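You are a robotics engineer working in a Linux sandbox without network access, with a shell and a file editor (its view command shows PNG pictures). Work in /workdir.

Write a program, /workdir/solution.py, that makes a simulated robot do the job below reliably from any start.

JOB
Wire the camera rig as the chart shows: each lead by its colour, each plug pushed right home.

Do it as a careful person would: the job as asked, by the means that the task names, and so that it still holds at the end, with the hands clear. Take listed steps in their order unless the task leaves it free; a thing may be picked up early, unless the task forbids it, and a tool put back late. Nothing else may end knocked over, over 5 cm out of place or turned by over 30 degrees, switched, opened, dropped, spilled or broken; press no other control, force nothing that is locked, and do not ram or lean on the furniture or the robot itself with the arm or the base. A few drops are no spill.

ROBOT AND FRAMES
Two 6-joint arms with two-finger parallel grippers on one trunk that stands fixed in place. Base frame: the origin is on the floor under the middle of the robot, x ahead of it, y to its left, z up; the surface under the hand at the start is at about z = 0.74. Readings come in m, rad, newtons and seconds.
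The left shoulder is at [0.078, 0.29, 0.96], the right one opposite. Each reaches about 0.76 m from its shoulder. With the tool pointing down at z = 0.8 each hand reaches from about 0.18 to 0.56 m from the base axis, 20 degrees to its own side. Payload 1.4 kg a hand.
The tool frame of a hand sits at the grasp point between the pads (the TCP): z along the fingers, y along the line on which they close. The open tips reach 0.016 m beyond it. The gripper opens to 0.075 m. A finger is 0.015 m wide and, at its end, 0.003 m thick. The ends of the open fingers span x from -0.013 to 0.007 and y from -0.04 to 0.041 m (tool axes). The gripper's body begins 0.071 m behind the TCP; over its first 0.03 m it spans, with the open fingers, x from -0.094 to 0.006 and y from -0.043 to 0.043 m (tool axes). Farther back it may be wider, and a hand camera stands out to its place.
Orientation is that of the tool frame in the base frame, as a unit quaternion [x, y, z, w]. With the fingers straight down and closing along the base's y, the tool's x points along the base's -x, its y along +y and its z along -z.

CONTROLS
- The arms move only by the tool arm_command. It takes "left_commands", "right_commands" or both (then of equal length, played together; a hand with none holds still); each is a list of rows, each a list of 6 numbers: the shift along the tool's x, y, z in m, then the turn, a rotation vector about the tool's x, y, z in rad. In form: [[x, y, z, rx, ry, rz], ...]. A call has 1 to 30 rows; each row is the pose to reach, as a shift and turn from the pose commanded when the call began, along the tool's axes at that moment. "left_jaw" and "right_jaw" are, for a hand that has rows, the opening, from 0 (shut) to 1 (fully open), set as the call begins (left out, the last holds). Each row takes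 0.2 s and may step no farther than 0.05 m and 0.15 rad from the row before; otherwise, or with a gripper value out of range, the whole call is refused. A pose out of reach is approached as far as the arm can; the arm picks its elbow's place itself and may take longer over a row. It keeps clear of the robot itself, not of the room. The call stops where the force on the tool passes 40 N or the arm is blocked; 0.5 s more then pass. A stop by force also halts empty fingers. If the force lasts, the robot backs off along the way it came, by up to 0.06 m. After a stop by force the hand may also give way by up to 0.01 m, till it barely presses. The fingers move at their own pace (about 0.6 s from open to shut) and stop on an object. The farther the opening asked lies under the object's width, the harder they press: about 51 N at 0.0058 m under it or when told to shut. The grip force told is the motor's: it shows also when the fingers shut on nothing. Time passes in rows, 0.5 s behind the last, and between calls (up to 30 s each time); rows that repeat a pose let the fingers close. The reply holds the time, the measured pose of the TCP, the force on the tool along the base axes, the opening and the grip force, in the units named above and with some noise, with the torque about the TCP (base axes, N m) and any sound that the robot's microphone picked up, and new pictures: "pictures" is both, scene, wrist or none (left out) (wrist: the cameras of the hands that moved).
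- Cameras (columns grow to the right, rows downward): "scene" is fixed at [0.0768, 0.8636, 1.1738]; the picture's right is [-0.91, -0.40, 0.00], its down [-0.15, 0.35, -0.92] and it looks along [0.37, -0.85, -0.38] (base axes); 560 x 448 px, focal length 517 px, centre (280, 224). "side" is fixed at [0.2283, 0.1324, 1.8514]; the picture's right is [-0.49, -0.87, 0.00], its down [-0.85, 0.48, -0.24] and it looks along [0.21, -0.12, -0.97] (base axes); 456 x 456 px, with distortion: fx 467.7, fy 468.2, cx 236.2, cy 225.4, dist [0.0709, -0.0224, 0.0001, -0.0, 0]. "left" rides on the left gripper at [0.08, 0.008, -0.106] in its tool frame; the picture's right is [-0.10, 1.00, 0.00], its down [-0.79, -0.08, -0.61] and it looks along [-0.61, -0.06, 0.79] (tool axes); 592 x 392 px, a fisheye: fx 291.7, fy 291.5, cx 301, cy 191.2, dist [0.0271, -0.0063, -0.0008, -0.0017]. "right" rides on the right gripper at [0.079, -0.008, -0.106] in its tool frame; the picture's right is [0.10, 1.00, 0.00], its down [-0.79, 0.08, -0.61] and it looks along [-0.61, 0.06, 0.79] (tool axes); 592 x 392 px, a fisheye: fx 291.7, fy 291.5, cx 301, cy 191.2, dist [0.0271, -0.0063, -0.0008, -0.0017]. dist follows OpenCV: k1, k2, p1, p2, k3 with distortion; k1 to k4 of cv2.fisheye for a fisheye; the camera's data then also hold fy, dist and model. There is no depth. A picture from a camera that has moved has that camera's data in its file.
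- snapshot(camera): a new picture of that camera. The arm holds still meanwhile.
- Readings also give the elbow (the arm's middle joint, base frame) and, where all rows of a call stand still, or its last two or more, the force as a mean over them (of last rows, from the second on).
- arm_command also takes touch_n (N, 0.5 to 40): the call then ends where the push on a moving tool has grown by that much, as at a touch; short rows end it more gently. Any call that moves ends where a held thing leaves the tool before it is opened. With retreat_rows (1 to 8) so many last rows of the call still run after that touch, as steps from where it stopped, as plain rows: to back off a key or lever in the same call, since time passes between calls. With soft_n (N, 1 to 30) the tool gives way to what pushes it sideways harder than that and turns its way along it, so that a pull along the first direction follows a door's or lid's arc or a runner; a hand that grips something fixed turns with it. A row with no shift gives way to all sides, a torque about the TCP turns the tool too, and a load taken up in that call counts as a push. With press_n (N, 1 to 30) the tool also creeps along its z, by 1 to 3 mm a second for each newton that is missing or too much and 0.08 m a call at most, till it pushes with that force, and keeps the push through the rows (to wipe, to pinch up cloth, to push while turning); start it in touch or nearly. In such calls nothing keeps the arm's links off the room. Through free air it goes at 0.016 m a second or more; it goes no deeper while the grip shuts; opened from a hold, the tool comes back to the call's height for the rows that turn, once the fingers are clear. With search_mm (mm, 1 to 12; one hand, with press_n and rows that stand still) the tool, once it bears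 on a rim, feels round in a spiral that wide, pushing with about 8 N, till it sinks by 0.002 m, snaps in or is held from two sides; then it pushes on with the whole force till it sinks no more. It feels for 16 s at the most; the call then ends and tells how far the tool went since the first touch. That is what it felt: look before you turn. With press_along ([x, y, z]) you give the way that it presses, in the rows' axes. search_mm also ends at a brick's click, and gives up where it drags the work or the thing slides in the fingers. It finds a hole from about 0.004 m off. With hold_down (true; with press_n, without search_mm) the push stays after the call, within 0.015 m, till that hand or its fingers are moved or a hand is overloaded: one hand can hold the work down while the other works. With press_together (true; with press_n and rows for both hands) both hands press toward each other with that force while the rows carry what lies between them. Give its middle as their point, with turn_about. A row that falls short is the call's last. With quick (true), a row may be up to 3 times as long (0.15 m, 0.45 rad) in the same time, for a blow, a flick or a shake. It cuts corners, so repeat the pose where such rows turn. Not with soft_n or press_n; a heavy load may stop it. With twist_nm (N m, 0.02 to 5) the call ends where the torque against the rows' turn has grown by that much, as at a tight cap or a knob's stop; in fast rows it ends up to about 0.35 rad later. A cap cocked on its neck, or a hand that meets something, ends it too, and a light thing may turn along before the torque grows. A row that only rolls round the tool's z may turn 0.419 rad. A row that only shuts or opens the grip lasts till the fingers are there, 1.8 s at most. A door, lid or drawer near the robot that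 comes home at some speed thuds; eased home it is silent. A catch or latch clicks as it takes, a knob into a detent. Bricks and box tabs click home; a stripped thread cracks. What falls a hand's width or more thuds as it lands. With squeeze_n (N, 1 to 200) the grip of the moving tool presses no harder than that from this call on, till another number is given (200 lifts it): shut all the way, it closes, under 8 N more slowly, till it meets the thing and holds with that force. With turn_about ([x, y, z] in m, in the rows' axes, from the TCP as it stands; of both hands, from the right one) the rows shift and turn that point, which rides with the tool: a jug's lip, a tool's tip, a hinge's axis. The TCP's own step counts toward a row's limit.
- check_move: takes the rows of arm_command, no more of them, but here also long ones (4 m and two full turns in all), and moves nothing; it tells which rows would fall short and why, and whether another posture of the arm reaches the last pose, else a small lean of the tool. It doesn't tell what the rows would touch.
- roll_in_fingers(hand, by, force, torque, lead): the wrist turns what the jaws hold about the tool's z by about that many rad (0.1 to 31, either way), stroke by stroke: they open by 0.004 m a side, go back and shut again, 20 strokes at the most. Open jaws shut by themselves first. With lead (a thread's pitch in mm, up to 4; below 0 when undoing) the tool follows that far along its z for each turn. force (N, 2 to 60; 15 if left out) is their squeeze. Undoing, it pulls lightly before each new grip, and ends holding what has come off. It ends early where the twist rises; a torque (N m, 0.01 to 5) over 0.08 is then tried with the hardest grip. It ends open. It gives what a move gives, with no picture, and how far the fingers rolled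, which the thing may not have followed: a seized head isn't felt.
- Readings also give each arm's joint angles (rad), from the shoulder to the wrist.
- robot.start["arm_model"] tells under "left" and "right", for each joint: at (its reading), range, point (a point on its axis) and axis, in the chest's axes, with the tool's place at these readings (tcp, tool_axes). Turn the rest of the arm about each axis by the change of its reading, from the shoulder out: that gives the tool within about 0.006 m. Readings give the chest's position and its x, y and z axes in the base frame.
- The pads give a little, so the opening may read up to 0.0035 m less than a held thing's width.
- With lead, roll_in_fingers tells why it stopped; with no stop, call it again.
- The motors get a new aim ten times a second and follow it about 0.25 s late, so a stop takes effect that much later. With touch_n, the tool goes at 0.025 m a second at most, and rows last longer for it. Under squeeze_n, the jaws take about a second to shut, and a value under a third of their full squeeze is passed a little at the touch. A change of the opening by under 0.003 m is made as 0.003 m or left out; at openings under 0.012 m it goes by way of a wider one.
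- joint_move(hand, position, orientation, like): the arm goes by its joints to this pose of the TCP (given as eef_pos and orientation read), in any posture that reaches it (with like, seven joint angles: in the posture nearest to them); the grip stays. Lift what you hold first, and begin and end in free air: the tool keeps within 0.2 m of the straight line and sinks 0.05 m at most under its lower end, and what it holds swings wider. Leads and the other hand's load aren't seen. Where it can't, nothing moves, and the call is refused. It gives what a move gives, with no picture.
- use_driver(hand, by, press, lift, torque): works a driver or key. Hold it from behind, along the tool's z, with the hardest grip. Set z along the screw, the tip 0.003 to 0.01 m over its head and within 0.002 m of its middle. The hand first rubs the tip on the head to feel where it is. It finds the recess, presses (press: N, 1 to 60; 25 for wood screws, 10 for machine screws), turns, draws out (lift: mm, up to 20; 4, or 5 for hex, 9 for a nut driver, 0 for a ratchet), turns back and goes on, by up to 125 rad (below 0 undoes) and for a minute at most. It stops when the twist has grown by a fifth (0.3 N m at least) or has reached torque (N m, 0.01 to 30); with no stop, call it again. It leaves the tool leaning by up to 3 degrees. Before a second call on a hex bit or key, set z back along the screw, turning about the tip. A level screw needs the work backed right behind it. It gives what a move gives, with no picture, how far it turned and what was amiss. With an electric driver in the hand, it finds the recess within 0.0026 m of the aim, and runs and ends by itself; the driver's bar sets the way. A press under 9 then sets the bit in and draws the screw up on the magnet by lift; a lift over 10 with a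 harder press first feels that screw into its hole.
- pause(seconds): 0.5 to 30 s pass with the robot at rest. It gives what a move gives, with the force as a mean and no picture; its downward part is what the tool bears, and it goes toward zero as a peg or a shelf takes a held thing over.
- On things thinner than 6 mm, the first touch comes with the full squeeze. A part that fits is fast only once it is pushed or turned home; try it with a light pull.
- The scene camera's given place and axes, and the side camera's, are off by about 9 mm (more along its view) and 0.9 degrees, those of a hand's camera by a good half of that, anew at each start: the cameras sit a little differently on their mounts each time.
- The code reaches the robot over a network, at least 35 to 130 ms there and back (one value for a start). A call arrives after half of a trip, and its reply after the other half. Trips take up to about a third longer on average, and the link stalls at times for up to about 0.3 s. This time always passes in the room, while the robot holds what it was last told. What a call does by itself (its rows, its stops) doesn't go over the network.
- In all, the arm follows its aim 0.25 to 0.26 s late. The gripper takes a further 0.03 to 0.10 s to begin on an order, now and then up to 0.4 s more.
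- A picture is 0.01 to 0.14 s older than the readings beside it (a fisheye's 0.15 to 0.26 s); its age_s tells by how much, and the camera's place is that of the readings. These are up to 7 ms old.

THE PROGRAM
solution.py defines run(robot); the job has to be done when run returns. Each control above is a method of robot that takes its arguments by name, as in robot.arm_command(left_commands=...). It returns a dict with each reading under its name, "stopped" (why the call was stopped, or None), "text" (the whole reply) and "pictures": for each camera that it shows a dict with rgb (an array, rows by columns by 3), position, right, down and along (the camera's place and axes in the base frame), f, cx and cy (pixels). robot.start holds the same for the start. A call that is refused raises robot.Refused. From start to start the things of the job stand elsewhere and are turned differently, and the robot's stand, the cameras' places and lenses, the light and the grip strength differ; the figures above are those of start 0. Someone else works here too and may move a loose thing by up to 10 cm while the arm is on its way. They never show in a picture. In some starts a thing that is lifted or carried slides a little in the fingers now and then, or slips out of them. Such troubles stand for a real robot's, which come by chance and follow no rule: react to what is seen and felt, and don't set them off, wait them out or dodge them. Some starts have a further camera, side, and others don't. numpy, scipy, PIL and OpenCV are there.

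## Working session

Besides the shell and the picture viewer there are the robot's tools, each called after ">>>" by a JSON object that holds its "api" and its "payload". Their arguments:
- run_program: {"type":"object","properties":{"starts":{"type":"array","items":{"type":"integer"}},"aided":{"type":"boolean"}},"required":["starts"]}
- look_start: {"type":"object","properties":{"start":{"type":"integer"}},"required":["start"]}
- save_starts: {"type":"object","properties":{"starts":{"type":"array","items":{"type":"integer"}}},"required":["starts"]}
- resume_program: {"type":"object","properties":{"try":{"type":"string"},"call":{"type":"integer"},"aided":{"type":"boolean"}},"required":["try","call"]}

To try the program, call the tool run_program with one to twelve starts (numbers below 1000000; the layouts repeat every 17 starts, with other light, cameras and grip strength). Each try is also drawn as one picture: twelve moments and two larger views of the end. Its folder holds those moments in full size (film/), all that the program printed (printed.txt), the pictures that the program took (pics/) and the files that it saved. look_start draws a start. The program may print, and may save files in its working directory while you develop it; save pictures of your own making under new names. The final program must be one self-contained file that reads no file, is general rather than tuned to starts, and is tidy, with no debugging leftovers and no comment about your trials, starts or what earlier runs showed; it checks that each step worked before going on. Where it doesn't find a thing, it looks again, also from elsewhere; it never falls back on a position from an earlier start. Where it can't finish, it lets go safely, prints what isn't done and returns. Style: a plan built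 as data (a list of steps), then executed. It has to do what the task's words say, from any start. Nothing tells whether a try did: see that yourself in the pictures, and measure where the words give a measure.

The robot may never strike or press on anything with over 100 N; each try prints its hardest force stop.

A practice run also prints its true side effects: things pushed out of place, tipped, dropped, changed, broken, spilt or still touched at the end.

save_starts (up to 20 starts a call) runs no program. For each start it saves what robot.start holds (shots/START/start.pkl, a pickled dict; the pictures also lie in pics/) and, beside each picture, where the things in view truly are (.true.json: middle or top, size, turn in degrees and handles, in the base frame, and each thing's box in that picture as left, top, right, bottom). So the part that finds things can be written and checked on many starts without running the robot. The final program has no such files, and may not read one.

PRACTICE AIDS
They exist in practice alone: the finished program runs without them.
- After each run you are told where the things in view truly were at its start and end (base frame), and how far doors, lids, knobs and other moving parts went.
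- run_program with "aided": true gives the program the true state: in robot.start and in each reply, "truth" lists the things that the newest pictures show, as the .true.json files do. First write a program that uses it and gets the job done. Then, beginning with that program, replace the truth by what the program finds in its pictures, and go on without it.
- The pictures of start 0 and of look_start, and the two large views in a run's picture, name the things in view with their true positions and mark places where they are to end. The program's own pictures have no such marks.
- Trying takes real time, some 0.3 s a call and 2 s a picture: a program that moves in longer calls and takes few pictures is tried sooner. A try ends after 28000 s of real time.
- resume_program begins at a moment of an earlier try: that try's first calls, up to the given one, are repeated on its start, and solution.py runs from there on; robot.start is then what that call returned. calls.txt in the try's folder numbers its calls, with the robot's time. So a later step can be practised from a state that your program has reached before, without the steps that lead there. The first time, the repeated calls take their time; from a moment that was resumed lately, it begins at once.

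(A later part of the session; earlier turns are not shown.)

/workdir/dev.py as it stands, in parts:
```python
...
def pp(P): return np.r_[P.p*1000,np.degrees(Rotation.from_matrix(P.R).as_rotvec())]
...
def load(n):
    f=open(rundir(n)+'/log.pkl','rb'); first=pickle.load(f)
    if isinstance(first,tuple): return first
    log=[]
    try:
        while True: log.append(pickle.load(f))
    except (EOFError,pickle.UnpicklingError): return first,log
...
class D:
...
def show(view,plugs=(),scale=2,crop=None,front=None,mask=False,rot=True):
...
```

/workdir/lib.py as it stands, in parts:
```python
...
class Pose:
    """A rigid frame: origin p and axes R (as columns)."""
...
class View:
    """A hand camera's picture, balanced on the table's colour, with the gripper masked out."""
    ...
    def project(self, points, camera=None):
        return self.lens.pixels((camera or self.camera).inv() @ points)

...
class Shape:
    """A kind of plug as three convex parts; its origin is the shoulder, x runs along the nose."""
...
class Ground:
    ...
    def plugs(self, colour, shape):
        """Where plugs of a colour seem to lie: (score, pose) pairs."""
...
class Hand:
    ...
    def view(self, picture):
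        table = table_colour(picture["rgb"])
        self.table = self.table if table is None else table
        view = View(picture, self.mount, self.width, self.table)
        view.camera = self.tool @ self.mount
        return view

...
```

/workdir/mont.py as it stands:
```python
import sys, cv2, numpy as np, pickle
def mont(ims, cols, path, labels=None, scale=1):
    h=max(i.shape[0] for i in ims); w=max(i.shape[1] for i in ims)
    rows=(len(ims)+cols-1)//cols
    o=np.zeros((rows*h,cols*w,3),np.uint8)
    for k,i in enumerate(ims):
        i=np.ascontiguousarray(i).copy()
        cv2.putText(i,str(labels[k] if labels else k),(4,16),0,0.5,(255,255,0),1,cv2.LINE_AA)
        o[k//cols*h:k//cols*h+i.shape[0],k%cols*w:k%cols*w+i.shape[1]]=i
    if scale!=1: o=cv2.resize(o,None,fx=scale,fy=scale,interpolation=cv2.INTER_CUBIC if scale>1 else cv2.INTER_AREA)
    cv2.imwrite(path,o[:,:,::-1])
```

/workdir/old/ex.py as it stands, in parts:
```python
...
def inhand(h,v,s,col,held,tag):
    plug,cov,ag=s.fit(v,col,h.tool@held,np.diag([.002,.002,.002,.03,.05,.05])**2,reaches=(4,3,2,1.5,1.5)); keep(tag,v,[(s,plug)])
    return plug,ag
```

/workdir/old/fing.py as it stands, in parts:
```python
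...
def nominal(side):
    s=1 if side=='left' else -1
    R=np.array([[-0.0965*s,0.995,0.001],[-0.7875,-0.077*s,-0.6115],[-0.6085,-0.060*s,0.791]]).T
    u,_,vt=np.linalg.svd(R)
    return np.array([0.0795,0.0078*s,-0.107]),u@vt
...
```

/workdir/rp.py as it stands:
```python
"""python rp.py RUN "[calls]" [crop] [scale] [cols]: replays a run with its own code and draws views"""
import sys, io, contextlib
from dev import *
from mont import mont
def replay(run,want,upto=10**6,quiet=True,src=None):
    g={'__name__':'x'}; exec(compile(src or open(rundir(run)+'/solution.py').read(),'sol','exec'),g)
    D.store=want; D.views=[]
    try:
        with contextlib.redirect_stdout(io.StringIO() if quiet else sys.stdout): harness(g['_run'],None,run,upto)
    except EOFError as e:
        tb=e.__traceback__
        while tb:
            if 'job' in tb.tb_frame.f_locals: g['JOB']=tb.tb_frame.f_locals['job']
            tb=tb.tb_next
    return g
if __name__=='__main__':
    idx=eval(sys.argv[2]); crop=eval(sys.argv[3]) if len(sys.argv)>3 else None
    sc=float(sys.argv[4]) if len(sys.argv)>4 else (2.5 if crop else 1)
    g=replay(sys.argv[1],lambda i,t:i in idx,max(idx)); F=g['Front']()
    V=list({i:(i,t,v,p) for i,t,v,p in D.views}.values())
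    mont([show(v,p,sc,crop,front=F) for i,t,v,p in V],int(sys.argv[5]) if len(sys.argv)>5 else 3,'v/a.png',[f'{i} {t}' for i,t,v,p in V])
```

```bash
cd /workdir; grep -E '^ *\[(18[4-9]|19[0-3]|20[4-6])\]' runs/018_start1/printed.txt | cut -c1-200; python rp.py 18.1 "[186,187,188,189,190,205]" "(200,60,400,260)" 3 3
```

```text
[184] note 13 [-1.0  0.9 -0.7 -0.0  0.1 -0.0] wh(-340,15,-90 s0.63 c0.00 v0.00 t14) re(-79,152,-30 s0.70 c0.00 v0.00 t2) re(-79,152,-29 s0.66 c0.00 v0.00 t2) gr(-63,98,10 s0.89 c0.00 v0.00 t14) gr(-61
[185] pick 16 [ 0.7 -0.5  0.7  0.0 -0.1 -0.0] plug [-148.7   22.3  -39.2    0.1   -0.0   64.9] 0.88 off [-1.3 -2.5 23.5 -1.0 -0.4  0.4] [0.1 0.1 0.8]
[186] pick 15 [ 0.2 -0.1 -0.1 -0.0  0.0  0.0] plug [-148.5   22.2  -39.0    0.0   -0.0   64.2] 0.71 off [ 0.9 -1.4  0.4 -1.1 -0.2  1.1] [-1.9 -0.9  5.7]
[186] pick 15 [ 0.2 -0.1 -0.1 -0.0  0.0  0.0] plug [-148.8   21.5  -38.6   -0.0    0.0   64.3] 0.7 off [ 1.1 -0.6 -0.0 -1.0 -0.2  1.1] [-1.9 -0.9  5.7]
[187] pick 17 [ 0.4 -0.4  0.1 -0.0 -0.1 -0.0] plug [-144.9   20.3  -38.2   -0.0    0.0   58.7] 0.47 off [ 2.5 -1.0 -0.5 -1.0 -0.7  6.5] [-1.6 -1.1  4.9]
[187] width 0.0115 49.7
[188] grip 29 [-0.8  1.8 -0.5  0.2 -0.0 -0.0] change [-0.0 -0.5 -0.2  0.0 -0.5  0.0] [0.44, 0.32] 0.0115 plug [-21.8 -19.3   3.8  -0.0  -1.1   0.6] [([0.504, -0.022, 0.785], -83.0, 90), ([0.525, -0.14
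[189] grip 23 [-0.9  0.2  0.1  0.0  0.1  0.1] change [ 0.9 -3.5  0.8  0.0 -0.3  0.7] [0.33, 0.37] 0.0115 plug [-12.9 -26.4   7.2  -0.6  -0.1   1.4] [([0.512, -0.026, 0.788], -82.0, 88), ([0.525, -0.14
[189] peck aim [0.0 0.0] raw [-0.4 -1.6  7.2] nose [-0.0 -1.6  7.0] [-4.4 -0.9 -0.2]
[190] grip 23 [-1.2  1.1  0.0 -0.0  0.1  0.3] change [ 0.6  0.5  1.3  0.0 -2.4  0.6] [0.36, 0.33] 0.0115 plug [-11.8 -23.6   4.5  -0.5  -2.2   1.2] [([0.512, -0.023, 0.784], -83.0, 88), ([0.525, -0.14
[190] peck aim [0.0 0.0] raw [0.7 1.2 5.0] nose [-0.0  1.1  5.3] [-2.6 -0.6 -0.1]
[191] grip 23 [ 0.5 -1.0  0.0  0.0  0.1 -0.2] change [ 0.0  0.3  0.2  0.0 -0.7  0.3] [0.35, 0.35] 0.0115 plug [-12.5 -25.6   5.5  -0.5  -0.6   0.7] [([0.512, -0.025, 0.785], -84.0, 86), ([0.525, -0.14
[191] peck aim [0.0 0.0] raw [-0.0 -1.0  5.6] nose [-0.0 -1.0  5.6] [-4.2 -0.7  0.0]
[192] grip 22 [-0.2  0.1 -0.0 -0.0  0.0 -0.0] change [-0.1  0.4 -0.1  0.0 -1.2  0.3] [0.41, 0.39] 0.0115 plug [-12.5 -24.5   4.7  -0.6  -1.2   0.7] [([0.512, -0.024, 0.785], -84.0, 85), ([0.525, -0.14
[192] peck aim [0.0 1.2] raw [-0.0  0.2  5.0] nose [0.0 0.2 4.9] [-1.9  0.7  0.1]
[193] grip 22 [-0.3 -0.2  0.2  0.1  0.1 -0.1] change [ 0.5  0.4  1.1  0.0 -1.4  0.6] [0.42, 0.39] 0.0115 plug [-11.8 -22.0   4.8  -0.3  -1.5   1.3] [([0.512, -0.022, 0.784], -84.0, 84), ([0.525, -0.14
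[193] peck aim [ 0.0 -1.2] raw [0.7 2.8 5.1] nose [-0.0  2.7  5.5] [-5.0 -1.8  0.3]
[205] grip 23 [ 0.8  0.5 -1.0  0.1 -0.2 -0.1] change [-1.6  0.9 -2.6  0.0  5.7  1.4] [0.58, 0.63] 0.0115 plug [-14.1 -23.5  -2.6  -0.2   6.3   1.9] [([0.512, -0.025, 0.78], -86.0, 82), ([0.525, -0.143
[205] peck aim [2.2 0.0] raw [-1.7  1.4 -3.9] nose [ 0.0  1.5 -4.9] [-3.2 -0.1  0.5]
[206] grip 25 [-0.1  1.7  0.6  0.1 -0.3  0.3] change [-0.4  0.8 -0.6 -0.0  0.7  1.1] [0.9, 0.9] 0.0115 plug [-10.4 -25.4  -0.0  -0.1   0.5   2.0] [([0.514, -0.027, 0.782], -87.0, 88), ([0.525, -0.143,
[206] peck aim [-2.2  0.0] raw [ 2.1 -0.5 -0.1] nose [ 0.0 -0.7  0.8] [-3.2 -0.5 -0.5]
```

View /workdir/v/a.png

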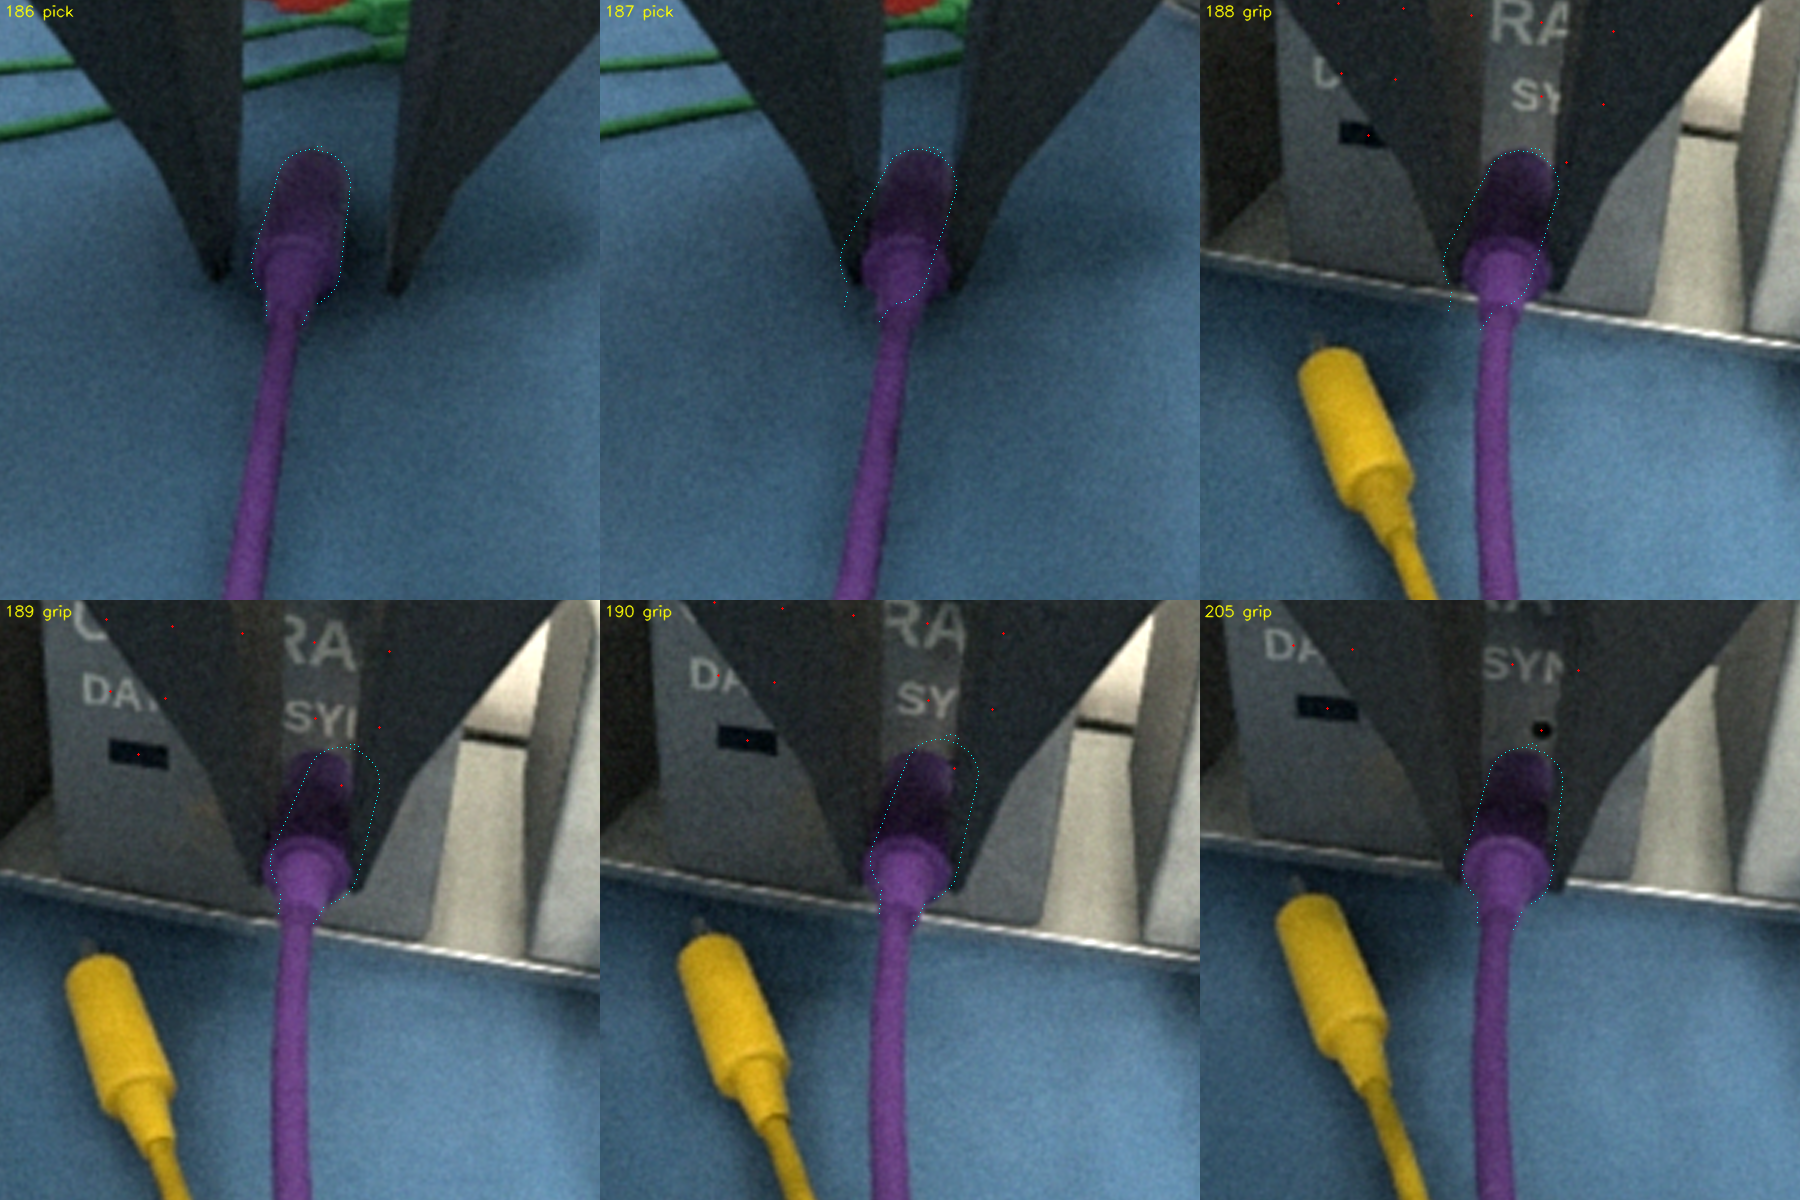

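```bash
cd /workdir; mkdir -p data; cat > collect.py <<'E'
"""python collect.py RUN.START : replays and stores what was known at each debug view"""
import sys,pickle
import dev
from dev import *
from rp import replay
run=sys.argv[1]; out=[]
P=lambda p:None if p is None else (p.p.copy(),p.R.copy())
def keep(tag,view,plugs,*a):
    f=sys._getframe(1); job=None; plug=None; grip=None; sock=None
    while f:
        L=f.f_locals
        if f.f_code.co_name in('pick',) : plug,grip=L['plug'],L['grip']
        if 'job' in L: job=L['job']
        f=f.f_back
    h=job.hand; pl=h.load or plug
    out.append(dict(i=len(D.robot.log),tag=tag,side=h.side,camera=P(view.camera),tool=P(h.tool),mount=P(h.mount),width=h.width,table=h.table.copy(),
        held=P(h.load.held) if h.load else None,colour=pl.colour if pl else None,pose=P(plugs[0][1]) if plugs else None,
        grip=P((grip or (h.load.taken if h.load else None)).tool) if (grip or h.load) else None,patches=view.patches,socket=getattr(pl,'socket',None),
        truth=h.reply.get('truth'),state=h.state.copy(),base=P(h.base),q=h.q.copy(),force=h.force.copy(),args=[x for x in a if isinstance(x,(str,int,float))],seated=set(job.seated)))
D.keep=staticmethod(keep)
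replay(run,lambda i,t:False)
pickle.dump(out,open(f'data/{run}.pkl','wb')); print(run,len(out))
E
export OMP_NUM_THREADS=1 OPENBLAS_NUM_THREADS=1; time (for s in 0 1 2 3 4 5 6 7 8; do echo 18.$s; done | xargs -P2 -n1 python collect.py)
```

```text
18.0 343
18.1 467
18.3 258
18.2 460
18.5 580
18.4 674
18.6 370
18.7 273
18.8 524
real	6m11.847s
user	10m35.285s
sys	0m2.793s
```

```bash
cd /workdir; cat > ds.py <<'E'
import pickle,numpy as np,cv2
from dev import *
import lib
from lib import *
from mont import mont
PO=lambda t:None if t is None else Pose(*t)
KIND={'white':'lan','red':'usb','green':'usb','yellow':'jack','purple':'jack','black':'dc','orange':'dc'}
SH={c:Shape(k) for c,k in KIND.items()}
def items(run,pred=lambda d:True):
    meta=[d for d in pickle.load(open(f'/workdir/data/{run}.pkl','rb')) if pred(d)]
    st,log=load(run)
    for d in meta:
        d=dict(d); r=log[d['i']-1][2]; d['pic']=r['pictures'][d['side']]; d['run']=run
        yield d
def mk(d):
    pic={**d['pic'],'rgb':cv2.imdecode(d['pic']['rgb'],1)}
    v=View(pic,PO(d['mount']),d['width'],d['table']); v.camera=PO(d['camera']); return v
E
cat > t4.py <<'E'
from ds import *
out=[]
for s in range(9):
    for d in items(f'18.{s}',lambda d:d['tag']=='grip' or (d['tag']=='pick' and d['width']<SH[d['colour']].width)):
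        out.append(d)
pickle.dump(out,open('data/inhand.pkl','wb')); print(len(out))
E
python t4.py; ls -la data; cat > t5.py <<'E'
from ds import *
A=pickle.load(open('data/inhand.pkl','rb'))
import collections
G=collections.defaultdict(list)
for d in A:
    if d['tag']!='grip': continue
    ag=None
    held=PO(d['held']); nominal=PO(d['grip'])
    # plug in the frame of the nominal plug
    e=nominal@held
    G[d['run'],d['side'],SH[d['colour']].round,d['colour']=='white'].append(pp(e))
for k,v in G.items():
    v=np.array(v); print(k,len(v),np.median(v,0),1.48*np.median(abs(v-np.median(v,0)),0))
E
python t5.py
```

```text
1297
total 415536
drwxr-xr-x  2 agent agent      4096 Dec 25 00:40 .
drwxr-xr-x 10 agent agent      4096 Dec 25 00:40 ..
-rw-r--r--  1 agent agent   1279118 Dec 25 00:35 18.0.pkl
-rw-r--r--  1 agent agent   1744375 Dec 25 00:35 18.1.pkl
-rw-r--r--  1 agent agent   1736467 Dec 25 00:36 18.2.pkl
-rw-r--r--  1 agent agent    933367 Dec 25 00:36 18.3.pkl
-rw-r--r--  1 agent agent   2525527 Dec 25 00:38 18.4.pkl
-rw-r--r--  1 agent agent   2193029 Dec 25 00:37 18.5.pkl
-rw-r--r--  1 agent agent   1375439 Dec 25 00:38 18.6.pkl
-rw-r--r--  1 agent agent    992770 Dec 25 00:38 18.7.pkl
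-rw-r--r--  1 agent agent   2030034 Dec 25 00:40 18.8.pkl
-rw-r--r--  1 agent agent 410673746 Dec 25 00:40 inhand.pkl
('18.0', 'right', True, False) 23 [-1.7 -0.1  0.6 -0.3 -0.6 -0.2] [1.7 0.6 0.5 0.3 1.0 0.9]
('18.0', 'left', True, False) 2 [ 0.2 -0.2  0.3  0.4 -0.7  0.0] [0.0 0.1 0.0 0.0 1.1 0.0]
('18.0', 'left', False, False) 43 [-2.1  0.1  0.2 -0.1 -0.7  0.4] [0.7 0.2 0.3 0.3 0.7 0.5]
('18.0', 'left', False, True) 35 [ 1.1 -0.0  2.5 -0.0 -2.6  0.1] [1.8 0.6 2.4 0.3 4.1 0.9]
('18.1', 'right', True, False) 27 [-0.2 -0.3  0.8  0.7 -1.7 -0.7] [1.0 0.7 1.0 0.3 2.3 1.7]
('18.1', 'left', False, True) 72 [ 0.9 -0.8  3.4  0.2 -7.5 -1.1] [2.6 0.7 0.6 0.4 2.0 1.2]
('18.1', 'left', False, False) 22 [ 0.2  0.1  0.4  0.2 -1.2  0.8] [2.1 0.4 0.5 0.2 1.5 0.5]
('18.1', 'left', True, False) 6 [-2.3 -0.0 -0.7 -0.6  0.7  0.2] [0.1 0.1 0.6 0.0 0.5 0.3]
('18.2', 'right', True, False) 50 [-0.7  0.1  1.0  0.4 -0.7  0.2] [0.8 0.2 1.0 0.6 1.7 0.6]
('18.2', 'left', False, False) 40 [-0.2 -0.2  0.9 -0.1 -2.0 -0.0] [1.7 0.2 0.3 0.3 1.0 0.2]
('18.2', 'left', True, False) 6 [-2.6  0.5  0.2  0.0  0.5  1.0] [0.2 0.1 0.4 0.0 0.5 0.2]
('18.2', 'left', False, True) 57 [ 0.3 -0.5  2.7 -0.1 -7.6 -0.7] [1.5 0.7 1.5 0.4 2.3 1.0]
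('18.3', 'right', True, False) 25 [-0.9  0.2  0.8  0.4 -0.7  0.2] [1.0 0.2 0.6 0.1 1.2 0.3]
('18.3', 'left', False, True) 8 [ 1.5 -0.3  0.9 -0.0 -2.1 -0.1] [2.4 1.3 0.2 0.4 2.2 2.1]
('18.3', 'left', True, False) 9 [-1.1  0.2  0.5 -0.2  0.3  0.1] [1.2 0.2 0.3 0.8 0.6 0.5]
('18.3', 'left', False, False) 23 [-1.6  0.1  0.1  0.0 -1.1  0.4] [0.3 0.2 0.2 0.7 0.7 0.4]
('18.4', 'right', True, False) 44 [-2.0  0.1  0.2  0.3 -0.0  0.1] [1.2 0.4 0.6 0.4 1.6 0.6]
('18.4', 'left', False, True) 46 [ 4.1  1.1  0.6 -0.3 -5.3  1.0] [3.6 0.3 1.3 0.7 3.5 0.7]
('18.4', 'left', False, False) 34 [ 0.2  1.1  0.9 -1.3 -1.2  1.3] [2.8 0.3 0.2 0.8 2.2 0.4]
('18.4', 'left', True, False) 47 [-0.3  0.7 -1.0 -0.3 -0.3  0.8] [1.4 0.3 1.4 0.2 2.7 0.4]
('18.5', 'right', True, False) 32 [-1.4  0.2  0.7  0.2 -1.3  0.4] [1.7 0.4 0.7 1.4 1.8 1.0]
('18.5', 'left', False, False) 52 [ 2.2 -0.5  0.6 -0.2 -1.8 -0.8] [3.2 0.5 0.8 0.3 2.3 0.9]
('18.5', 'left', False, True) 97 [ 0.0 -0.8  3.1 -0.0 -7.2 -0.8] [1.9 0.5 1.1 0.2 2.3 0.8]
('18.5', 'left', True, False) 34 [-2.5  0.0 -0.8 -0.7  1.7  0.2] [1.0 0.1 1.4 0.5 1.2 0.1]
('18.6', 'left', False, True) 47 [-0.4 -0.0  2.3 -0.2 -5.5 -0.6] [1.9 0.9 1.1 0.3 3.1 1.7]
('18.6', 'right', True, False) 25 [-2.3  0.1  1.0 -0.1 -1.4  0.0] [0.4 0.1 0.5 0.2 1.3 0.2]
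('18.6', 'left', False, False) 25 [-1.7 -0.1  0.6 -0.2 -2.1  0.0] [0.3 0.2 0.3 0.2 1.2 0.4]
('18.6', 'left', True, False) 2 [-0.7 -0.2  1.2  0.3 -1.4 -0.7] [0.0 0.1 0.0 0.0 2.1 0.7]
('18.7', 'right', True, False) 18 [ 0.9 -0.2  0.7  0.6 -1.6 -0.6] [2.2 0.2 0.5 0.1 1.7 0.7]
('18.7', 'left', False, True) 18 [ 1.2 -0.3  0.7 -0.0 -1.7 -0.4] [1.9 1.1 1.2 0.2 2.9 1.1]
('18.7', 'left', True, False) 8 [-1.3 -0.2  0.2  0.7 -0.3  0.0] [0.0 0.2 0.1 0.0 0.5 0.4]
('18.7', 'left', False, False) 18 [-2.4 -0.1  0.4 -0.2 -1.5  0.4] [1.3 0.3 0.3 0.2 1.1 0.7]
('18.8', 'left', False, False) 17 [-1.8 -0.1  0.3 -0.2 -1.0  0.1] [1.9 0.3 0.3 0.5 1.3 0.5]
('18.8', 'left', True, False) 2 [-5.2  0.1  0.3 -0.3 -0.1  0.6] [0.0 0.2 0.1 0.0 0.9 0.2]
('18.8', 'left', False, True) 33 [ 1.0 -0.8  1.9 -0.1 -4.9 -1.0] [0.5 1.0 2.4 0.3 6.1 0.9]
```

```bash
cd /workdir; cat > t6.py <<'E'
from ds import *
A=pickle.load(open('data/inhand.pkl','rb'))
ims=[];lab=[]
for s in range(9):
    W=[d for d in A if d['run']==f'18.{s}' and d['colour']=='white']
    for sel in (lambda d:d['tag']=='pick', lambda d:d['tag']=='grip' and d['socket'].startswith('REC'), lambda d:d['tag']=='grip' and d['socket'].startswith('NET')):
        L=[d for d in W if sel(d)]
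        d=L[len(L)//3]; v=mk(d); c=v.project(PO(d['tool']).p)
        ims.append(show(v,[],2.6,(int(c[0])-36,int(c[1])-55,int(c[0])+36,int(c[1])+60))); lab.append(f"{s} {d['i']}")
mont(ims,9,'v/a.png',lab)
E
python t6.py
```

```text
(no output)
```

View /workdir/v/a.png

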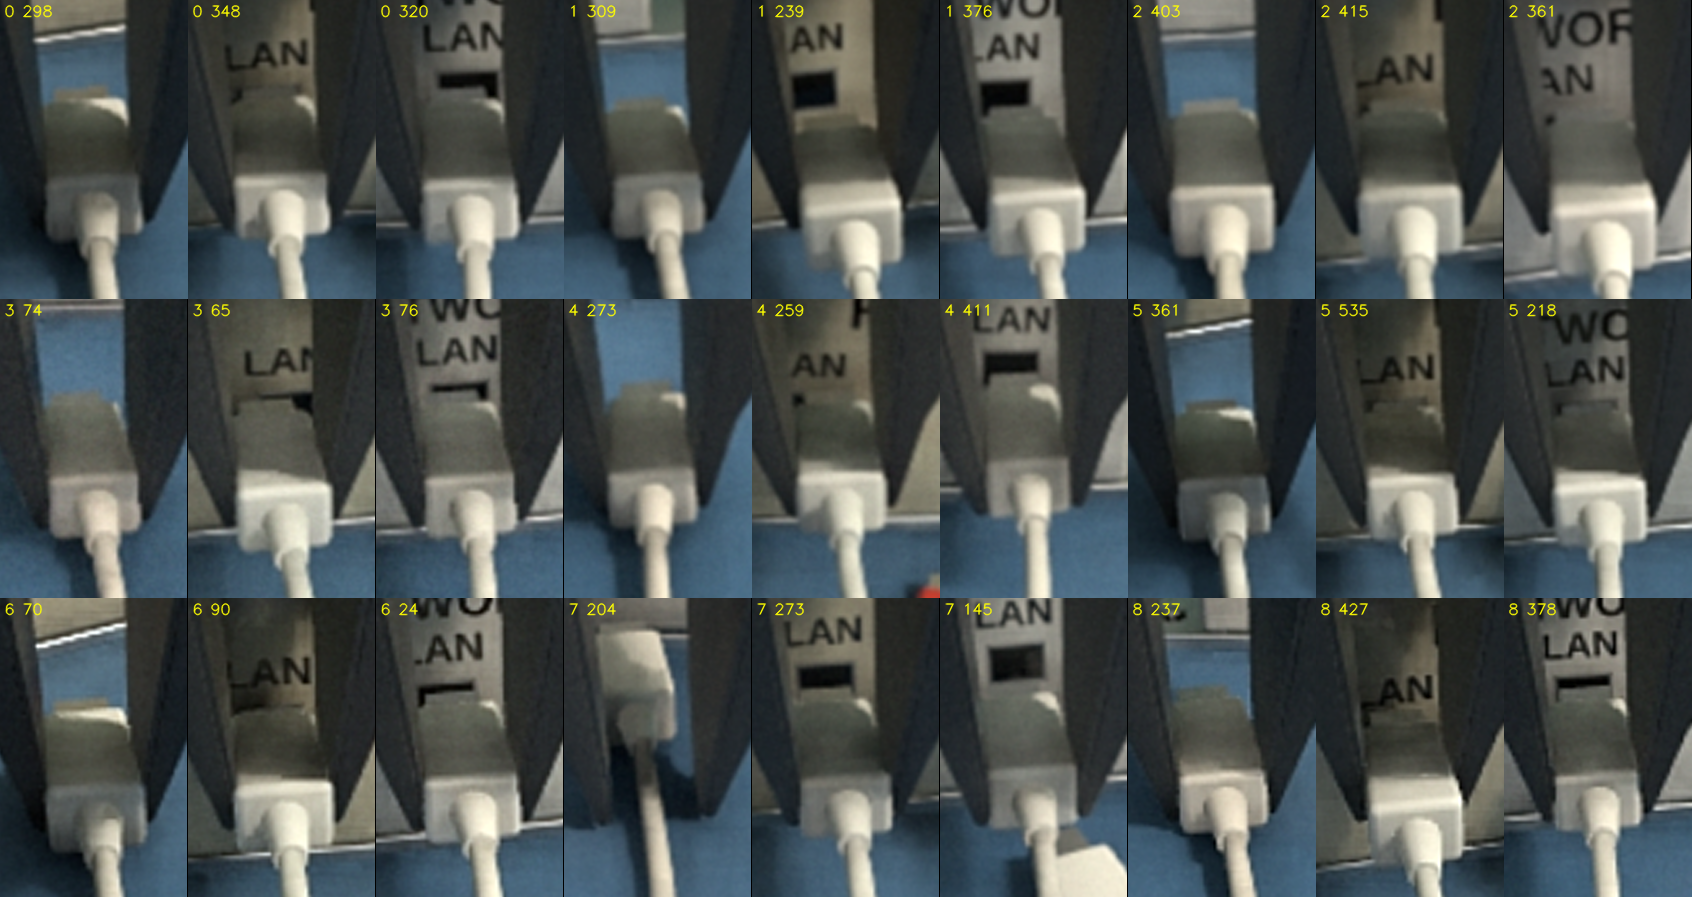

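```bash
cd /workdir; grep -E '^ *\[(22[89]|23[0-9])\]' runs/018_start1/printed.txt | cut -c1-190; echo; grep -E '^ *\[(35[0-9]|36[01])\]' runs/018_start2/printed.txt | cut -c1-190
```

```text
[228] grip 13 [-0.8  0.8 -0.5 -0.1  0.2  0.2] change [  1.8  -0.6   3.9   0.2 -11.7  -0.3] [0.55, 0.69] 0.0158 plug [-20.2 383.3  -1.4   0.2 -11.2   0.2] [([0.503, 0.381, 0.776], -91.0, 90)]
[229] put down [-65.0 376.5 -34.8   0.0   0.0   0.0]
[233] ===== white RECORDER/LAN [-65.0 376.5 -34.8   0.0   0.0   0.0] try 2
[234] note 16 [ 0.2 -1.2 -0.2 -0.2  0.0 -0.2] wh(-52,418,-0 s0.91 c0.00 v0.00 t10) wh(-58,373,1 s0.78 c0.03 v0.00 t9) re(-75,157,-33 s0.85 c0.19 v0.00 t14)
[235] pick 15 [ 0.5 -0.1  0.5 -0.0 -0.1  0.1] plug [-63.3 374.1 -32.4   0.1  -0.2   1.4] 0.68 off [ 1.2  0.4 15.3  0.1  0.7 -0.4] [ 0.1 -0.2  0.5]
[236] pick 11 [-0.0  0.2 -0.3  0.0  0.1  0.1] plug [-63.5 373.1 -33.3   0.1  -0.0   0.2] 0.63 off [-0.7 -0.1 -3.0 -0.2  0.6  1.2] [-2.2 -0.3  6.2]
[236] pick 11 [-0.0  0.2 -0.3  0.0  0.1  0.1] plug [-56.6 372.5 -36.1   0.1  -0.1  -1.7] 0.63 off [-7.6 -0.4 -0.2 -0.2  0.6  3.2] [-2.2 -0.3  6.2]
[237] pick 9 [ 0.0 -0.0  0.2  0.0 -0.0 -0.0] plug [-63.1 373.3 -33.5   0.1   0.1   0.4] 0.53 off [ 8.5  0.7 -2.8  0.2 -0.3 -1.8] [-2.7  0.2  7.3]
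[237] pick 9 [ 0.0 -0.0  0.2  0.0 -0.0 -0.0] plug [-57.1 373.2 -36.0   0.1  -0.0   0.6] 0.46 off [ 2.5  1.0 -0.2  0.1 -0.2 -2.0] [-2.7  0.2  7.3]
[238] pick 9 [-0.0 -0.4  0.1 -0.1  0.0 -0.0] plug [-56.6 374.6 -35.9   0.0  -0.3   3.4] 0.57 off [ 2.0 -0.1 -0.1 -0.0  0.1 -4.8] [-2.9 -0.7  7.0]
[238] width 0.0162 50.2
[239] grip 21 [-0.2 -1.2 -0.3  0.3  0.1 -0.3] change [ 0.9 -0.9  2.3 -0.1 -9.3 -0.2] [0.37, 0.55] 0.0158 plug [-20.1 295.7  -1.8   0.3  -8.9  -0.0] [([0.496, 0.294, 0.778], -94.0, 90)]

[354] note 22 [-0.3 -0.1  0.3 -0.0  0.1  0.2] wh(-52,398,17 s0.79 c0.00 v0.00 t10) wh(-64,431,3 s0.81 c0.00 v0.00 t10) re(-62,250,3 s0.89 c0.06 v0.00 t7) re(-65,301,12 s0.88 c0.05 v0.00 t7)
[354] ===== white NETWORK/LAN [-52.1 398.4 -34.7   0.0   0.0  16.9] try 2
[355] note 16 [ 0.0 -1.5  0.2 -0.6  0.1  0.3] wh(-64,432,2 s0.89 c0.00 v0.00 t7) wh(-46,401,17 s0.73 c0.00 v0.00 t8) re(-65,302,11 s0.90 c0.07 v0.00 t3) re(-62,251,2 s0.89 c0.09 v0.00 t4)
[356] pick 12 [ 0.1 -0.6  0.2 -0.2  0.0 -0.1] plug [-51.2 400.5 -31.8   0.1  -0.2  18.2] 0.58 off [ 3.3  0.1 14.0 -1.1  0.8 -1.3] [0.1 0.1 0.7]
[357] pick 12 [-0.4 -0.5 -0.2 -0.1  0.1 -0.1] plug [-48.1 400.6 -34.3   0.1  -0.1  16.6] 0.62 off [-4.3 -2.3 -1.7 -0.7  0.5  1.2] [-1.9  0.0  4.3]
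[357] pick 12 [-0.4 -0.5 -0.2 -0.1  0.1 -0.1] plug [-44.1 401.4 -36.0  -0.1  -0.3  15.7] 0.66 off [-8.2 -3.5 -0.0 -0.6  0.7  2.0] [-1.9  0.0  4.3]
[358] pick 11 [ 0.3  0.1  0.2 -0.1 -0.0  0.2] plug [-50.4 400.1 -33.0   0.1  -0.4  17.3] 0.61 off [ 7.2 -0.3 -2.6 -0.7  0.6 -1.6] [-3.5 -0.7  7.0]
[358] pick 11 [ 0.3  0.1  0.2 -0.1 -0.0  0.2] plug [-44.4 401.2 -35.5   0.0   0.3  15.6] 0.61 off [ 1.3 -2.2 -0.4 -0.6  0.0  0.1] [-3.5 -0.7  7.0]
[359] pick 11 [-0.1  0.0 -0.0  0.0  0.1  0.0] plug [-43.8 401.8 -35.5   0.1  -0.1  21.0] 0.59 off [ 0.6 -0.2 -0.2 -0.8  0.2 -5.3] [-1.8 -0.6  4.1]
[359] width 0.0161 54.2
[360] grip 12 [-0.4  1.2  0.4 -0.1  0.0  0.3] change [ 0.1 -0.3  0.3  0.1 -1.4  0.3] [0.44, 0.41] 0.0161 plug [-18.7 385.1  -0.4  -0.2  -1.3   0.6] [([0.499, 0.383, 0.781], -94.0, 90)]
[361] grip 13 [-0.5 -1.1 -0.8 -0.0  0.3 -0.2] change [ 1.2 -0.5  2.7 -0.0 -5.9 -0.1] [0.44, 0.42] 0.0161 plug [ -4.5 382.4   5.5  -0.2  -6.4  -0.2] [([0.512, 0.381, 0.784], -95.0, 89)]
[361] peck aim [0.0 0.0] raw [ 6.5 -4.1  6.7] nose [-0.0 -3.3  9.6] [-2.5 -0.1 -0.8]
```

```bash
cd /workdir; head -60 runs/018_start8/printed.txt | cut -c1-170
```

```text
[3] rig right mount [-5.0 12.2  4.2 -0.2  1.4  4.3] 0.28125 27 [567.0  -4.2 790.9   0.0   0.0  -1.7]
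[4] cal 20 [-3.5  2.3  6.7  1.4  0.8 -0.2]
[5] cal 34 [ 2.4 -2.6 -3.4 -1.4  0.1  0.4]
[6] note 25 [ 1.3  0.1  0.5 -0.7 -1.1 -0.4] re(-107,240,9 s0.87 c0.19 v0.00 t14) gr(-74,132,-17 s0.84 c0.00 v0.00 t14) gr(-45,171,-29 s0.83 c0.00 v0.00 t12) ye(-78,45,8 s
[7] note 35 [-0.1  0.4  2.2  0.9 -0.5 -0.3] gr(-74,131,-17 s0.79 c0.00 v0.00 t13) ye(-78,45,10 s0.86 c0.00 v0.00 t14) ye(-83,-8,8 s0.85 c0.00 v0.00 t14) pu(-92,-52,-11 s0
[8] note 23 [ 1.5  1.2  1.7  1.0 -0.4 -0.1] ye(-83,-8,10 s0.83 c0.00 v0.00 t11) pu(-96,-102,-9 s0.76 c0.00 v0.00 t14) pu(-92,-52,-10 s0.77 c0.00 v0.00 t14) bl(-163,-226,3
[9] note 21 [-0.0  0.7  1.1  1.0 -0.1 -0.3] pu(-96,-103,-10 s0.76 c0.00 v0.00 t14) bl(-161,-225,40 s0.67 c0.00 v0.12 t13) bl(-130,-264,39 s0.82 c0.00 v0.00 t14) or(-36,-3
[12] rig left mount [  3.7   0.0 -10.0  -0.3  -0.2  -0.1] 0.875 23 [560.9  -8.9 799.8   0.0   0.0   1.1]
[13] cal 15 [-2.1 -0.4  5.2 -0.8  0.6 -0.1]
[14] cal 37 [ 1.7  2.0 -1.7  0.8  0.2 -0.2]
[15] note 34 [ 1.0 -0.6 -2.1  0.4 -0.4  0.3] re(-107,240,8 s0.87 c0.25 v0.00 t14) re(-101,282,6 s0.83 c0.00 v0.00 t14) gr(-74,132,-18 s0.86 c0.00 v0.00 t14) gr(-44,171,-2
[16] note 26 [-0.6 -0.8  0.6 -0.4 -0.2  0.3] wh(-23,398,-9 s0.83 c0.00 v0.00 t14) wh(-13,448,-9 s0.87 c0.00 v0.00 t14) re(-101,283,6 s0.83 c0.05 v0.00 t14) re(-107,241,8 
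[17] note 19 [ 0.5 -0.1  0.5 -0.4 -0.3  0.2] wh(-14,447,-10 s0.57 c0.00 v0.00 t14) wh(-23,398,-10 s0.83 c0.00 v0.00 t14) re(-107,241,7 s0.84 c0.19 v0.00 t14) gr(-74,133,-
[18] note 14 [ 0.4 -0.3  0.7 -0.2 -0.1 -0.0] wh(-242,658,-93 s0.69 c1.00 v0.00 t5) wh(-240,713,88 s0.70 c1.00 v0.00 t6) re(-101,284,5 s0.84 c0.05 v0.00 t14) re(-107,242,7
[18] ===== green RECORDER/CAM B [-44.5 171.9 -35.8   0.0   0.0 -30.3] try 1
[19] note 19 [-0.6 -0.8 -1.1  0.4  0.1 -0.4] gr(-74,133,-19 s0.85 c0.00 v0.00 t9) gr(-44,171,-30 s0.91 c0.00 v0.00 t8) ye(-78,47,7 s0.78 c0.02 v0.00 t14) ye(-83,-7,5 s0.7
[20] pick 12 [ 0.8  1.0 -0.1  0.1 -0.1  0.2] plug [-42.3 170.1 -37.3   0.0  -0.5 -30.0] 0.98 off [-1.0  0.9 24.0  0.1  0.4  0.0] [-0.1  0.1  0.5]
[21] pick 8 [ 0.0  0.1 -0.4  0.0  0.1 -0.0] plug [-43.2 170.9 -36.4  -0.0  -0.7 -30.2] 0.9 off [ 1.4 -0.3  0.1  0.1  0.5  0.3] [-1.5  0.7  4.9]
[21] pick 8 [ 0.0  0.1 -0.4  0.0  0.1 -0.0] plug [-42.9 170.6 -36.7  -0.1  -0.8 -30.2] 0.92 off [ 1.0 -0.1  0.3  0.2  0.6  0.3] [-1.5  0.7  4.9]
[22] pick 9 [ 0.2  0.4 -0.1  0.2 -0.0  0.2] plug [-41.5 171.8 -36.4  -0.1  -0.5 -31.4] 0.79 off [ 0.9  0.0 -0.1  0.6 -0.0  1.8] [-1.2  0.8  3.3]
[22] width 0.0161 60.3
[23] grip 35 [-0.9 -1.9  0.5 -0.1 -0.1 -0.6] change [ 0.1  0.7  0.1 -0.0 -2.3  0.7] [1.0, 1.0] 0.0161 plug [-19.5 195.7  -3.0  -0.1  -1.9   0.3] [([0.501, 0.194, 0.779], 
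[24] grip 35 [-0.5  1.7 -0.7 -0.0  0.1  0.2] change [-0.1 -0.0 -0.2 -0.0  0.2  0.0] [0.97, 0.98] 0.0161 plug [ -6.9 198.2  -0.8  -0.0   0.1   0.1] [([0.514, 0.197, 0.782]
[24] peck aim [0.0 0.0] raw [ 1.1  1.7 -0.9] nose [-0.0  1.7 -0.3] [-3.6  0.0  0.2]
[25] push 10 35 [-1.8  0.2 -0.2 -0.0  0.4 -0.1] nose [ 0.1  1.7 -0.2] [-0.0  0.1  0.1] [-12.2   0.5   0.7] [([0.514, 0.197, 0.782], -89.0, 88)] [] None
[27] grip 35 [ 0.6 -0.6 -0.2 -0.0 -0.3 -0.0] change [-0.1  0.2 -0.1  0.0  0.9  0.3] [1.0, 1.0] 0.0159 plug [ -8.0 197.9  -0.2   0.1   1.2   0.4] [([0.514, 0.196, 0.782], 
[27] peck aim [0.0 0.0] raw [-0.0  1.5 -0.4] nose [-0.0  1.5 -0.4] [-4.0  0.7  0.2]
[28] push 10 35 [-1.5  0.1  0.1 -0.0  0.4 -0.0] nose [ 0.1  1.4 -0.3] [0.0 1.1 0.6] [-11.6   0.0  -1.3] [([0.514, 0.196, 0.782], -89.0, 88)] [] None
[30] grip 35 [ 0.5  0.3  0.3  0.1 -0.2 -0.0] change [ 0.1  0.0  0.1  0.0 -1.5  0.1] [0.79, 0.81] 0.0159 plug [ -8.0 198.6   0.4   0.3  -1.1   0.1] [([0.514, 0.197, 0.783]
[30] peck aim [0.0 0.0] raw [0.0 2.1 0.6] nose [-0.0  2.1  0.6] [-3.9  0.1  1.0]
[31] grip 36 [-0.4 -0.3 -0.6 -0.1  0.1  0.1] change [-0.1  0.0 -0.1  0.1  1.9  0.1] [1.0, 1.0] 0.0159 plug [ -7.7 196.7  -0.2   0.2   2.6   0.2] [([0.515, 0.195, 0.783], 
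[31] peck aim [0.0 1.2] raw [ 0.3  0.2 -0.6] nose [-0.0  0.2 -0.4] [-3.7  0.7  0.2]
[32] push 10 36 [-1.6  0.5 -0.1  0.1  0.5 -0.2] nose [ 2.2 -0.1 -0.2] [0.2 2.0 0.2] [-6.6 -1.0 -1.7] [([0.517, 0.195, 0.782], -89.0, 87)] [] None
   [33] !! arm_command ['heard: snap', 'stopped in row 5 (left hand): the arm was blocked; the commanded pose is now the measured one']
[33] push 28 35 [ 2.1  0.1 -0.7  0.1 -0.7  0.2] nose [ 8.5 -0.2  0.0] [0.1 0.7 0.1] [-1.4 -0.0 -5.9] [([0.523, 0.195, 0.782], -89.0, 88)] ['snap'] stopped in row 5 (left 
[37] seat RECORDER/CAM B 32 [ 0.9 -0.1 -0.5 -0.5  1.4  0.1] 1.0 1.0 [0.9 0.7]
[37] note 32 [ 0.5  0.1  0.5 -0.1 -0.2  0.1] wh(-23,398,-8 s0.78 c0.00 v0.00 t6) wh(-13,448,-8 s0.83 c0.00 v0.00 t3) wh(-13,448,-8 s0.71 c0.00 v0.00 t3) gr(-67,131,-9 s0.
[37] ===== purple TRIGGER/SYNC B [-96.0 -99.9 -35.3   0.0   0.0 -11.6] try 1
[39] note 29 [-0.5 -0.2 -6.0 -1.7 -0.1  0.5] ye(-77,46,9 s0.87 c0.00 v0.00 t10) ye(-83,-8,7 s0.84 c0.03 v0.00 t8) pu(-92,-51,-11 s0.81 c0.00 v0.00 t7) pu(-95,-102,-10 s0.
[40] pick 34 [-1.4 -0.4 -2.5 -0.3  0.1  0.0] plug [ -94.2 -102.0  -35.9   -0.0   -0.1   -9.8] 0.94 off [-1.6 -0.8 18.1  0.1  0.4 -0.3] [0.2 0.2 0.4]
[41] pick 32 [-0.8 -0.3 -1.3 -0.2 -0.0  0.1] plug [ -94.3 -102.1  -36.3   -0.0   -0.0  -10.2] 0.87 off [-1.5 -1.3  5.5 -0.2  0.3  0.4] [-4.3 -1.4  8.6]
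[42] pick 29 [-0.1  0.1 -0.5 -0.0 -0.2 -0.0] plug [ -94.1 -102.4  -36.6   -0.0   -0.0  -10.6] 0.79 off [-2.5 -1.5  5.3 -0.5  0.7  0.4] [-3.7 -1.4  9.5]
[43] pick 29 [-0.4  0.2 -0.7 -0.0 -0.1  0.2] plug [ -93.2 -102.2  -37.2   -0.0   -0.1  -10.1] 0.77 off [-2.8 -1.1  5.6 -0.7  0.9 -0.3] [-4.1 -1.5  9.6]
[44] pick 29 [ 0.4 -0.3 -0.4 -0.0 -0.2 -0.2] plug [ -94.3 -102.0  -36.5    0.0   -0.0  -10.3] 0.89 off [ 0.5 -0.0  4.7 -0.5  0.7  0.1] [-4.1 -1.2  9.6]
pick: the fingers do not get down beside the plug
[46] ===== yellow CAMERA A/SYNC [-77.5  45.8 -35.4   0.0   0.0   8.6] try 1
[48] note 35 [-0.1  0.4 -1.7  0.5 -0.1 -0.0] re(-101,282,7 s0.85 c0.32 v0.00 t8) re(-97,246,2 s0.87 c0.40 v0.00 t11) gr(-67,130,-8 s0.86 c0.00 v0.00 t13) ye(-83,-8,6 s0.7
[49] pick 28 [ 0.6  0.6  0.1  0.0 -0.1  0.0] plug [-76.9  45.7 -36.6   0.0  -0.4   8.1] 0.99 off [ 5.7  0.8 24.2  0.2 -0.3 -0.1] [0.1 0.3 0.7]
[50] pick 27 [-0.1  0.2 -0.7  0.0  0.1 -0.0] plug [-77.0  45.8 -36.6   0.0  -0.5   8.2] 0.96 off [ 3.7  3.4 -0.4  0.9  0.6  0.1] [-1.5  1.0  4.1]
[50] pick 27 [-0.1  0.2 -0.7  0.0  0.1 -0.0] plug [-75.8  45.9 -37.2   0.1  -0.8   8.3] 0.96 off [ 2.6  3.4  0.4  0.8  0.9 -0.0] [-1.5  1.0  4.1]
[51] pick 27 [ 0.2  0.0 -0.2  0.0 -0.1 -0.0] plug [-76.3  46.5 -36.5   0.1  -0.6   8.9] 0.94 off [ 5.2  0.8 -0.2  0.3  0.1 -0.7] [-0.4  0.1  2.2]
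[51] width 0.0115 60.0
[52] grip 36 [-0.0  0.3  0.7 -0.1  0.0 -0.0] change [ 0.1 -0.2  0.1 -0.0 -1.2 -0.3] [0.88, 0.88] 0.0115 plug [-18.7  80.6   1.4   0.4  -1.4  -0.5] [([0.506, 0.079, 0.782]
[53] grip 38 [-0.9 -0.2 -0.3 -0.0  0.2 -0.1] change [ 0.0  0.1  0.0 -0.0 -0.1  0.0] [0.94, 0.94] 0.0115 plug [-12.0  80.9   0.7   0.4   0.3  -0.5] [([0.513, 0.08, 0.782],
[53] peck aim [0.0 0.0] raw [0.5 0.3 0.6] nose [-0.0  0.3  0.9] [-2.9 -0.1 -0.6]
[54] push 10 38 [-1.7  0.3 -0.3  0.1  0.4 -0.3] nose [3.0 0.2 0.7] [ 0.7 -0.2 -0.9] [-7.1  0.2 -2.8] [([0.516, 0.08, 0.782], -91.0, 89)] [] None
   [55] !! arm_command ['heard: snap']
[55] push 28 35 [ 0.9  0.2 -0.3 -0.1 -0.2  0.2] nose [12.2  0.2  1.0] [ 0.3 -2.1 -0.7] [-0.1  0.2 -4.1] [([0.525, 0.079, 0.781], -91.0, 91)] ['snap'] None
[59] seat CAMERA A/SYNC 34 [ 1.1  0.1 -0.2  0.1 -1.2 -1.0] 0.99 1.0 [1.1 0.8]
[59] note 34 [ 0.3 -0.5  0.3 -0.1 -0.2  0.1] ye(-59,-27,-11 s0.86 c0.04 v0.00 t4) pu(-102,-102,-31 s0.81 c0.00 v0.00 t1) pu(-79,-56,-32 s0.79 c0.01 v0.00 t2)
```

```bash
cd /workdir; grep -h ' rig ' runs/018_start*/printed.txt | cut -c1-140; cat > t7.py <<'E'
from ds import *
st,log=load('18.8'); ims=[]
for pic,w in [(st['pictures']['right'],st['right_gripper_width'])]+[(log[i][2]['pictures']['right'],log[i][2]['right_gripper_width']) for i in (1,2)]:
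    rgb=cv2.imdecode(pic['rgb'],1); ims.append(np.rot90(rgb,2).copy())
st,log=load('18.4')
for pic,w in [(st['pictures']['left'],st['left_gripper_width'])]+[(log[i][2]['pictures']['left'],log[i][2]['left_gripper_width']) for i in (10,11)]:
    rgb=cv2.imdecode(pic['rgb'],1); ims.append(np.rot90(rgb,2).copy())
mont(ims,3,'v/a.png',['']*6)
E
python t7.py
```

```text
[3] rig right mount [  4.2  -6.3 -11.8  -0.0  -0.1   0.8] 0.890625 28 [540.1   4.1 788.4  -0.0  -0.0  -0.1]
[12] rig left mount [-4.1 -5.2 -0.0  0.2  0.0 -0.4] 0.96875 25 [537.0  -2.5 787.6  -0.0  -0.0  -0.2]
[3] rig right mount [-1.5  1.9  8.9 -0.5 -0.1  0.1] 0.9375 35 [562.3  -2.7 797.4   0.0   0.0  -0.7]
[12] rig left mount [ 2.9  0.2 -1.7 -0.4 -0.3  0.2] 0.90625 24 [557.9   3.1 796.2  -0.0   0.0   1.4]
[3] rig right mount [-3.9  2.6  2.2  0.3  0.4  0.1] 0.921875 29 [557.1   2.3 798.4  -0.0   0.0   0.7]
[12] rig left mount [-2.8 -1.9  5.9  0.0 -0.5 -0.4] 0.859375 27 [552.9  -4.8 794.8   0.0   0.0   0.8]
[3] rig right mount [-0.7 -1.9 -1.4  0.2  0.1 -0.1] 0.875 22 [541.8  99.4 788.5   0.0   0.0   0.5]
[12] rig left mount [ 1.3  0.5 -3.6  0.3  0.2 -0.3] 0.96875 38 [533.4  98.3 783.5  -0.0  -0.0   0.9]
[3] rig right mount [ 3.6 -2.4 -9.4  0.0  0.6 -0.2] 0.953125 34 [560.7  -6.4 798.5   0.0   0.0   0.1]
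[12] rig left mount [ -5.7  -1.9 -10.7   3.6   4.9  -1.9] 0.3125 24 [571.6   3.1 809.8  -0.0   0.0  -1.0]
[3] rig right mount [-3.0 -1.1  1.6 -0.2 -0.3  0.4] 0.96875 33 [556.7  -2.7 797.8   0.0   0.0   0.9]
[12] rig left mount [ 6.3 -3.7 -3.9 -0.1  0.4  0.3] 0.9375 26 [543.6  -3.8 791.5  -0.0   0.0  -0.1]
[3] rig right mount [  1.7   4.9 -10.9  -0.4   0.2   0.4] 0.890625 25 [540.3   3.9 788.0  -0.0  -0.0  -0.0]
[12] rig left mount [-0.9 -3.1  2.5  0.1 -0.4 -0.2] 0.921875 27 [562.2  -1.3 800.2  -0.0   0.0   0.3]
[3] rig right mount [-2.2  2.4  9.7 -0.3  0.2 -0.1] 0.9375 30 [554.6   1.2 795.0  -0.0   0.0   0.2]
[12] rig left mount [-2.4  1.5 -4.5  0.3  0.1  0.2] 0.96875 23 [538.5  -7.7 789.4  -0.0  -0.0  -0.7]
[3] rig right mount [-5.0 12.2  4.2 -0.2  1.4  4.3] 0.28125 27 [567.0  -4.2 790.9   0.0   0.0  -1.7]
[12] rig left mount [  3.7   0.0 -10.0  -0.3  -0.2  -0.1] 0.875 23 [560.9  -8.9 799.8   0.0   0.0   1.1]
```

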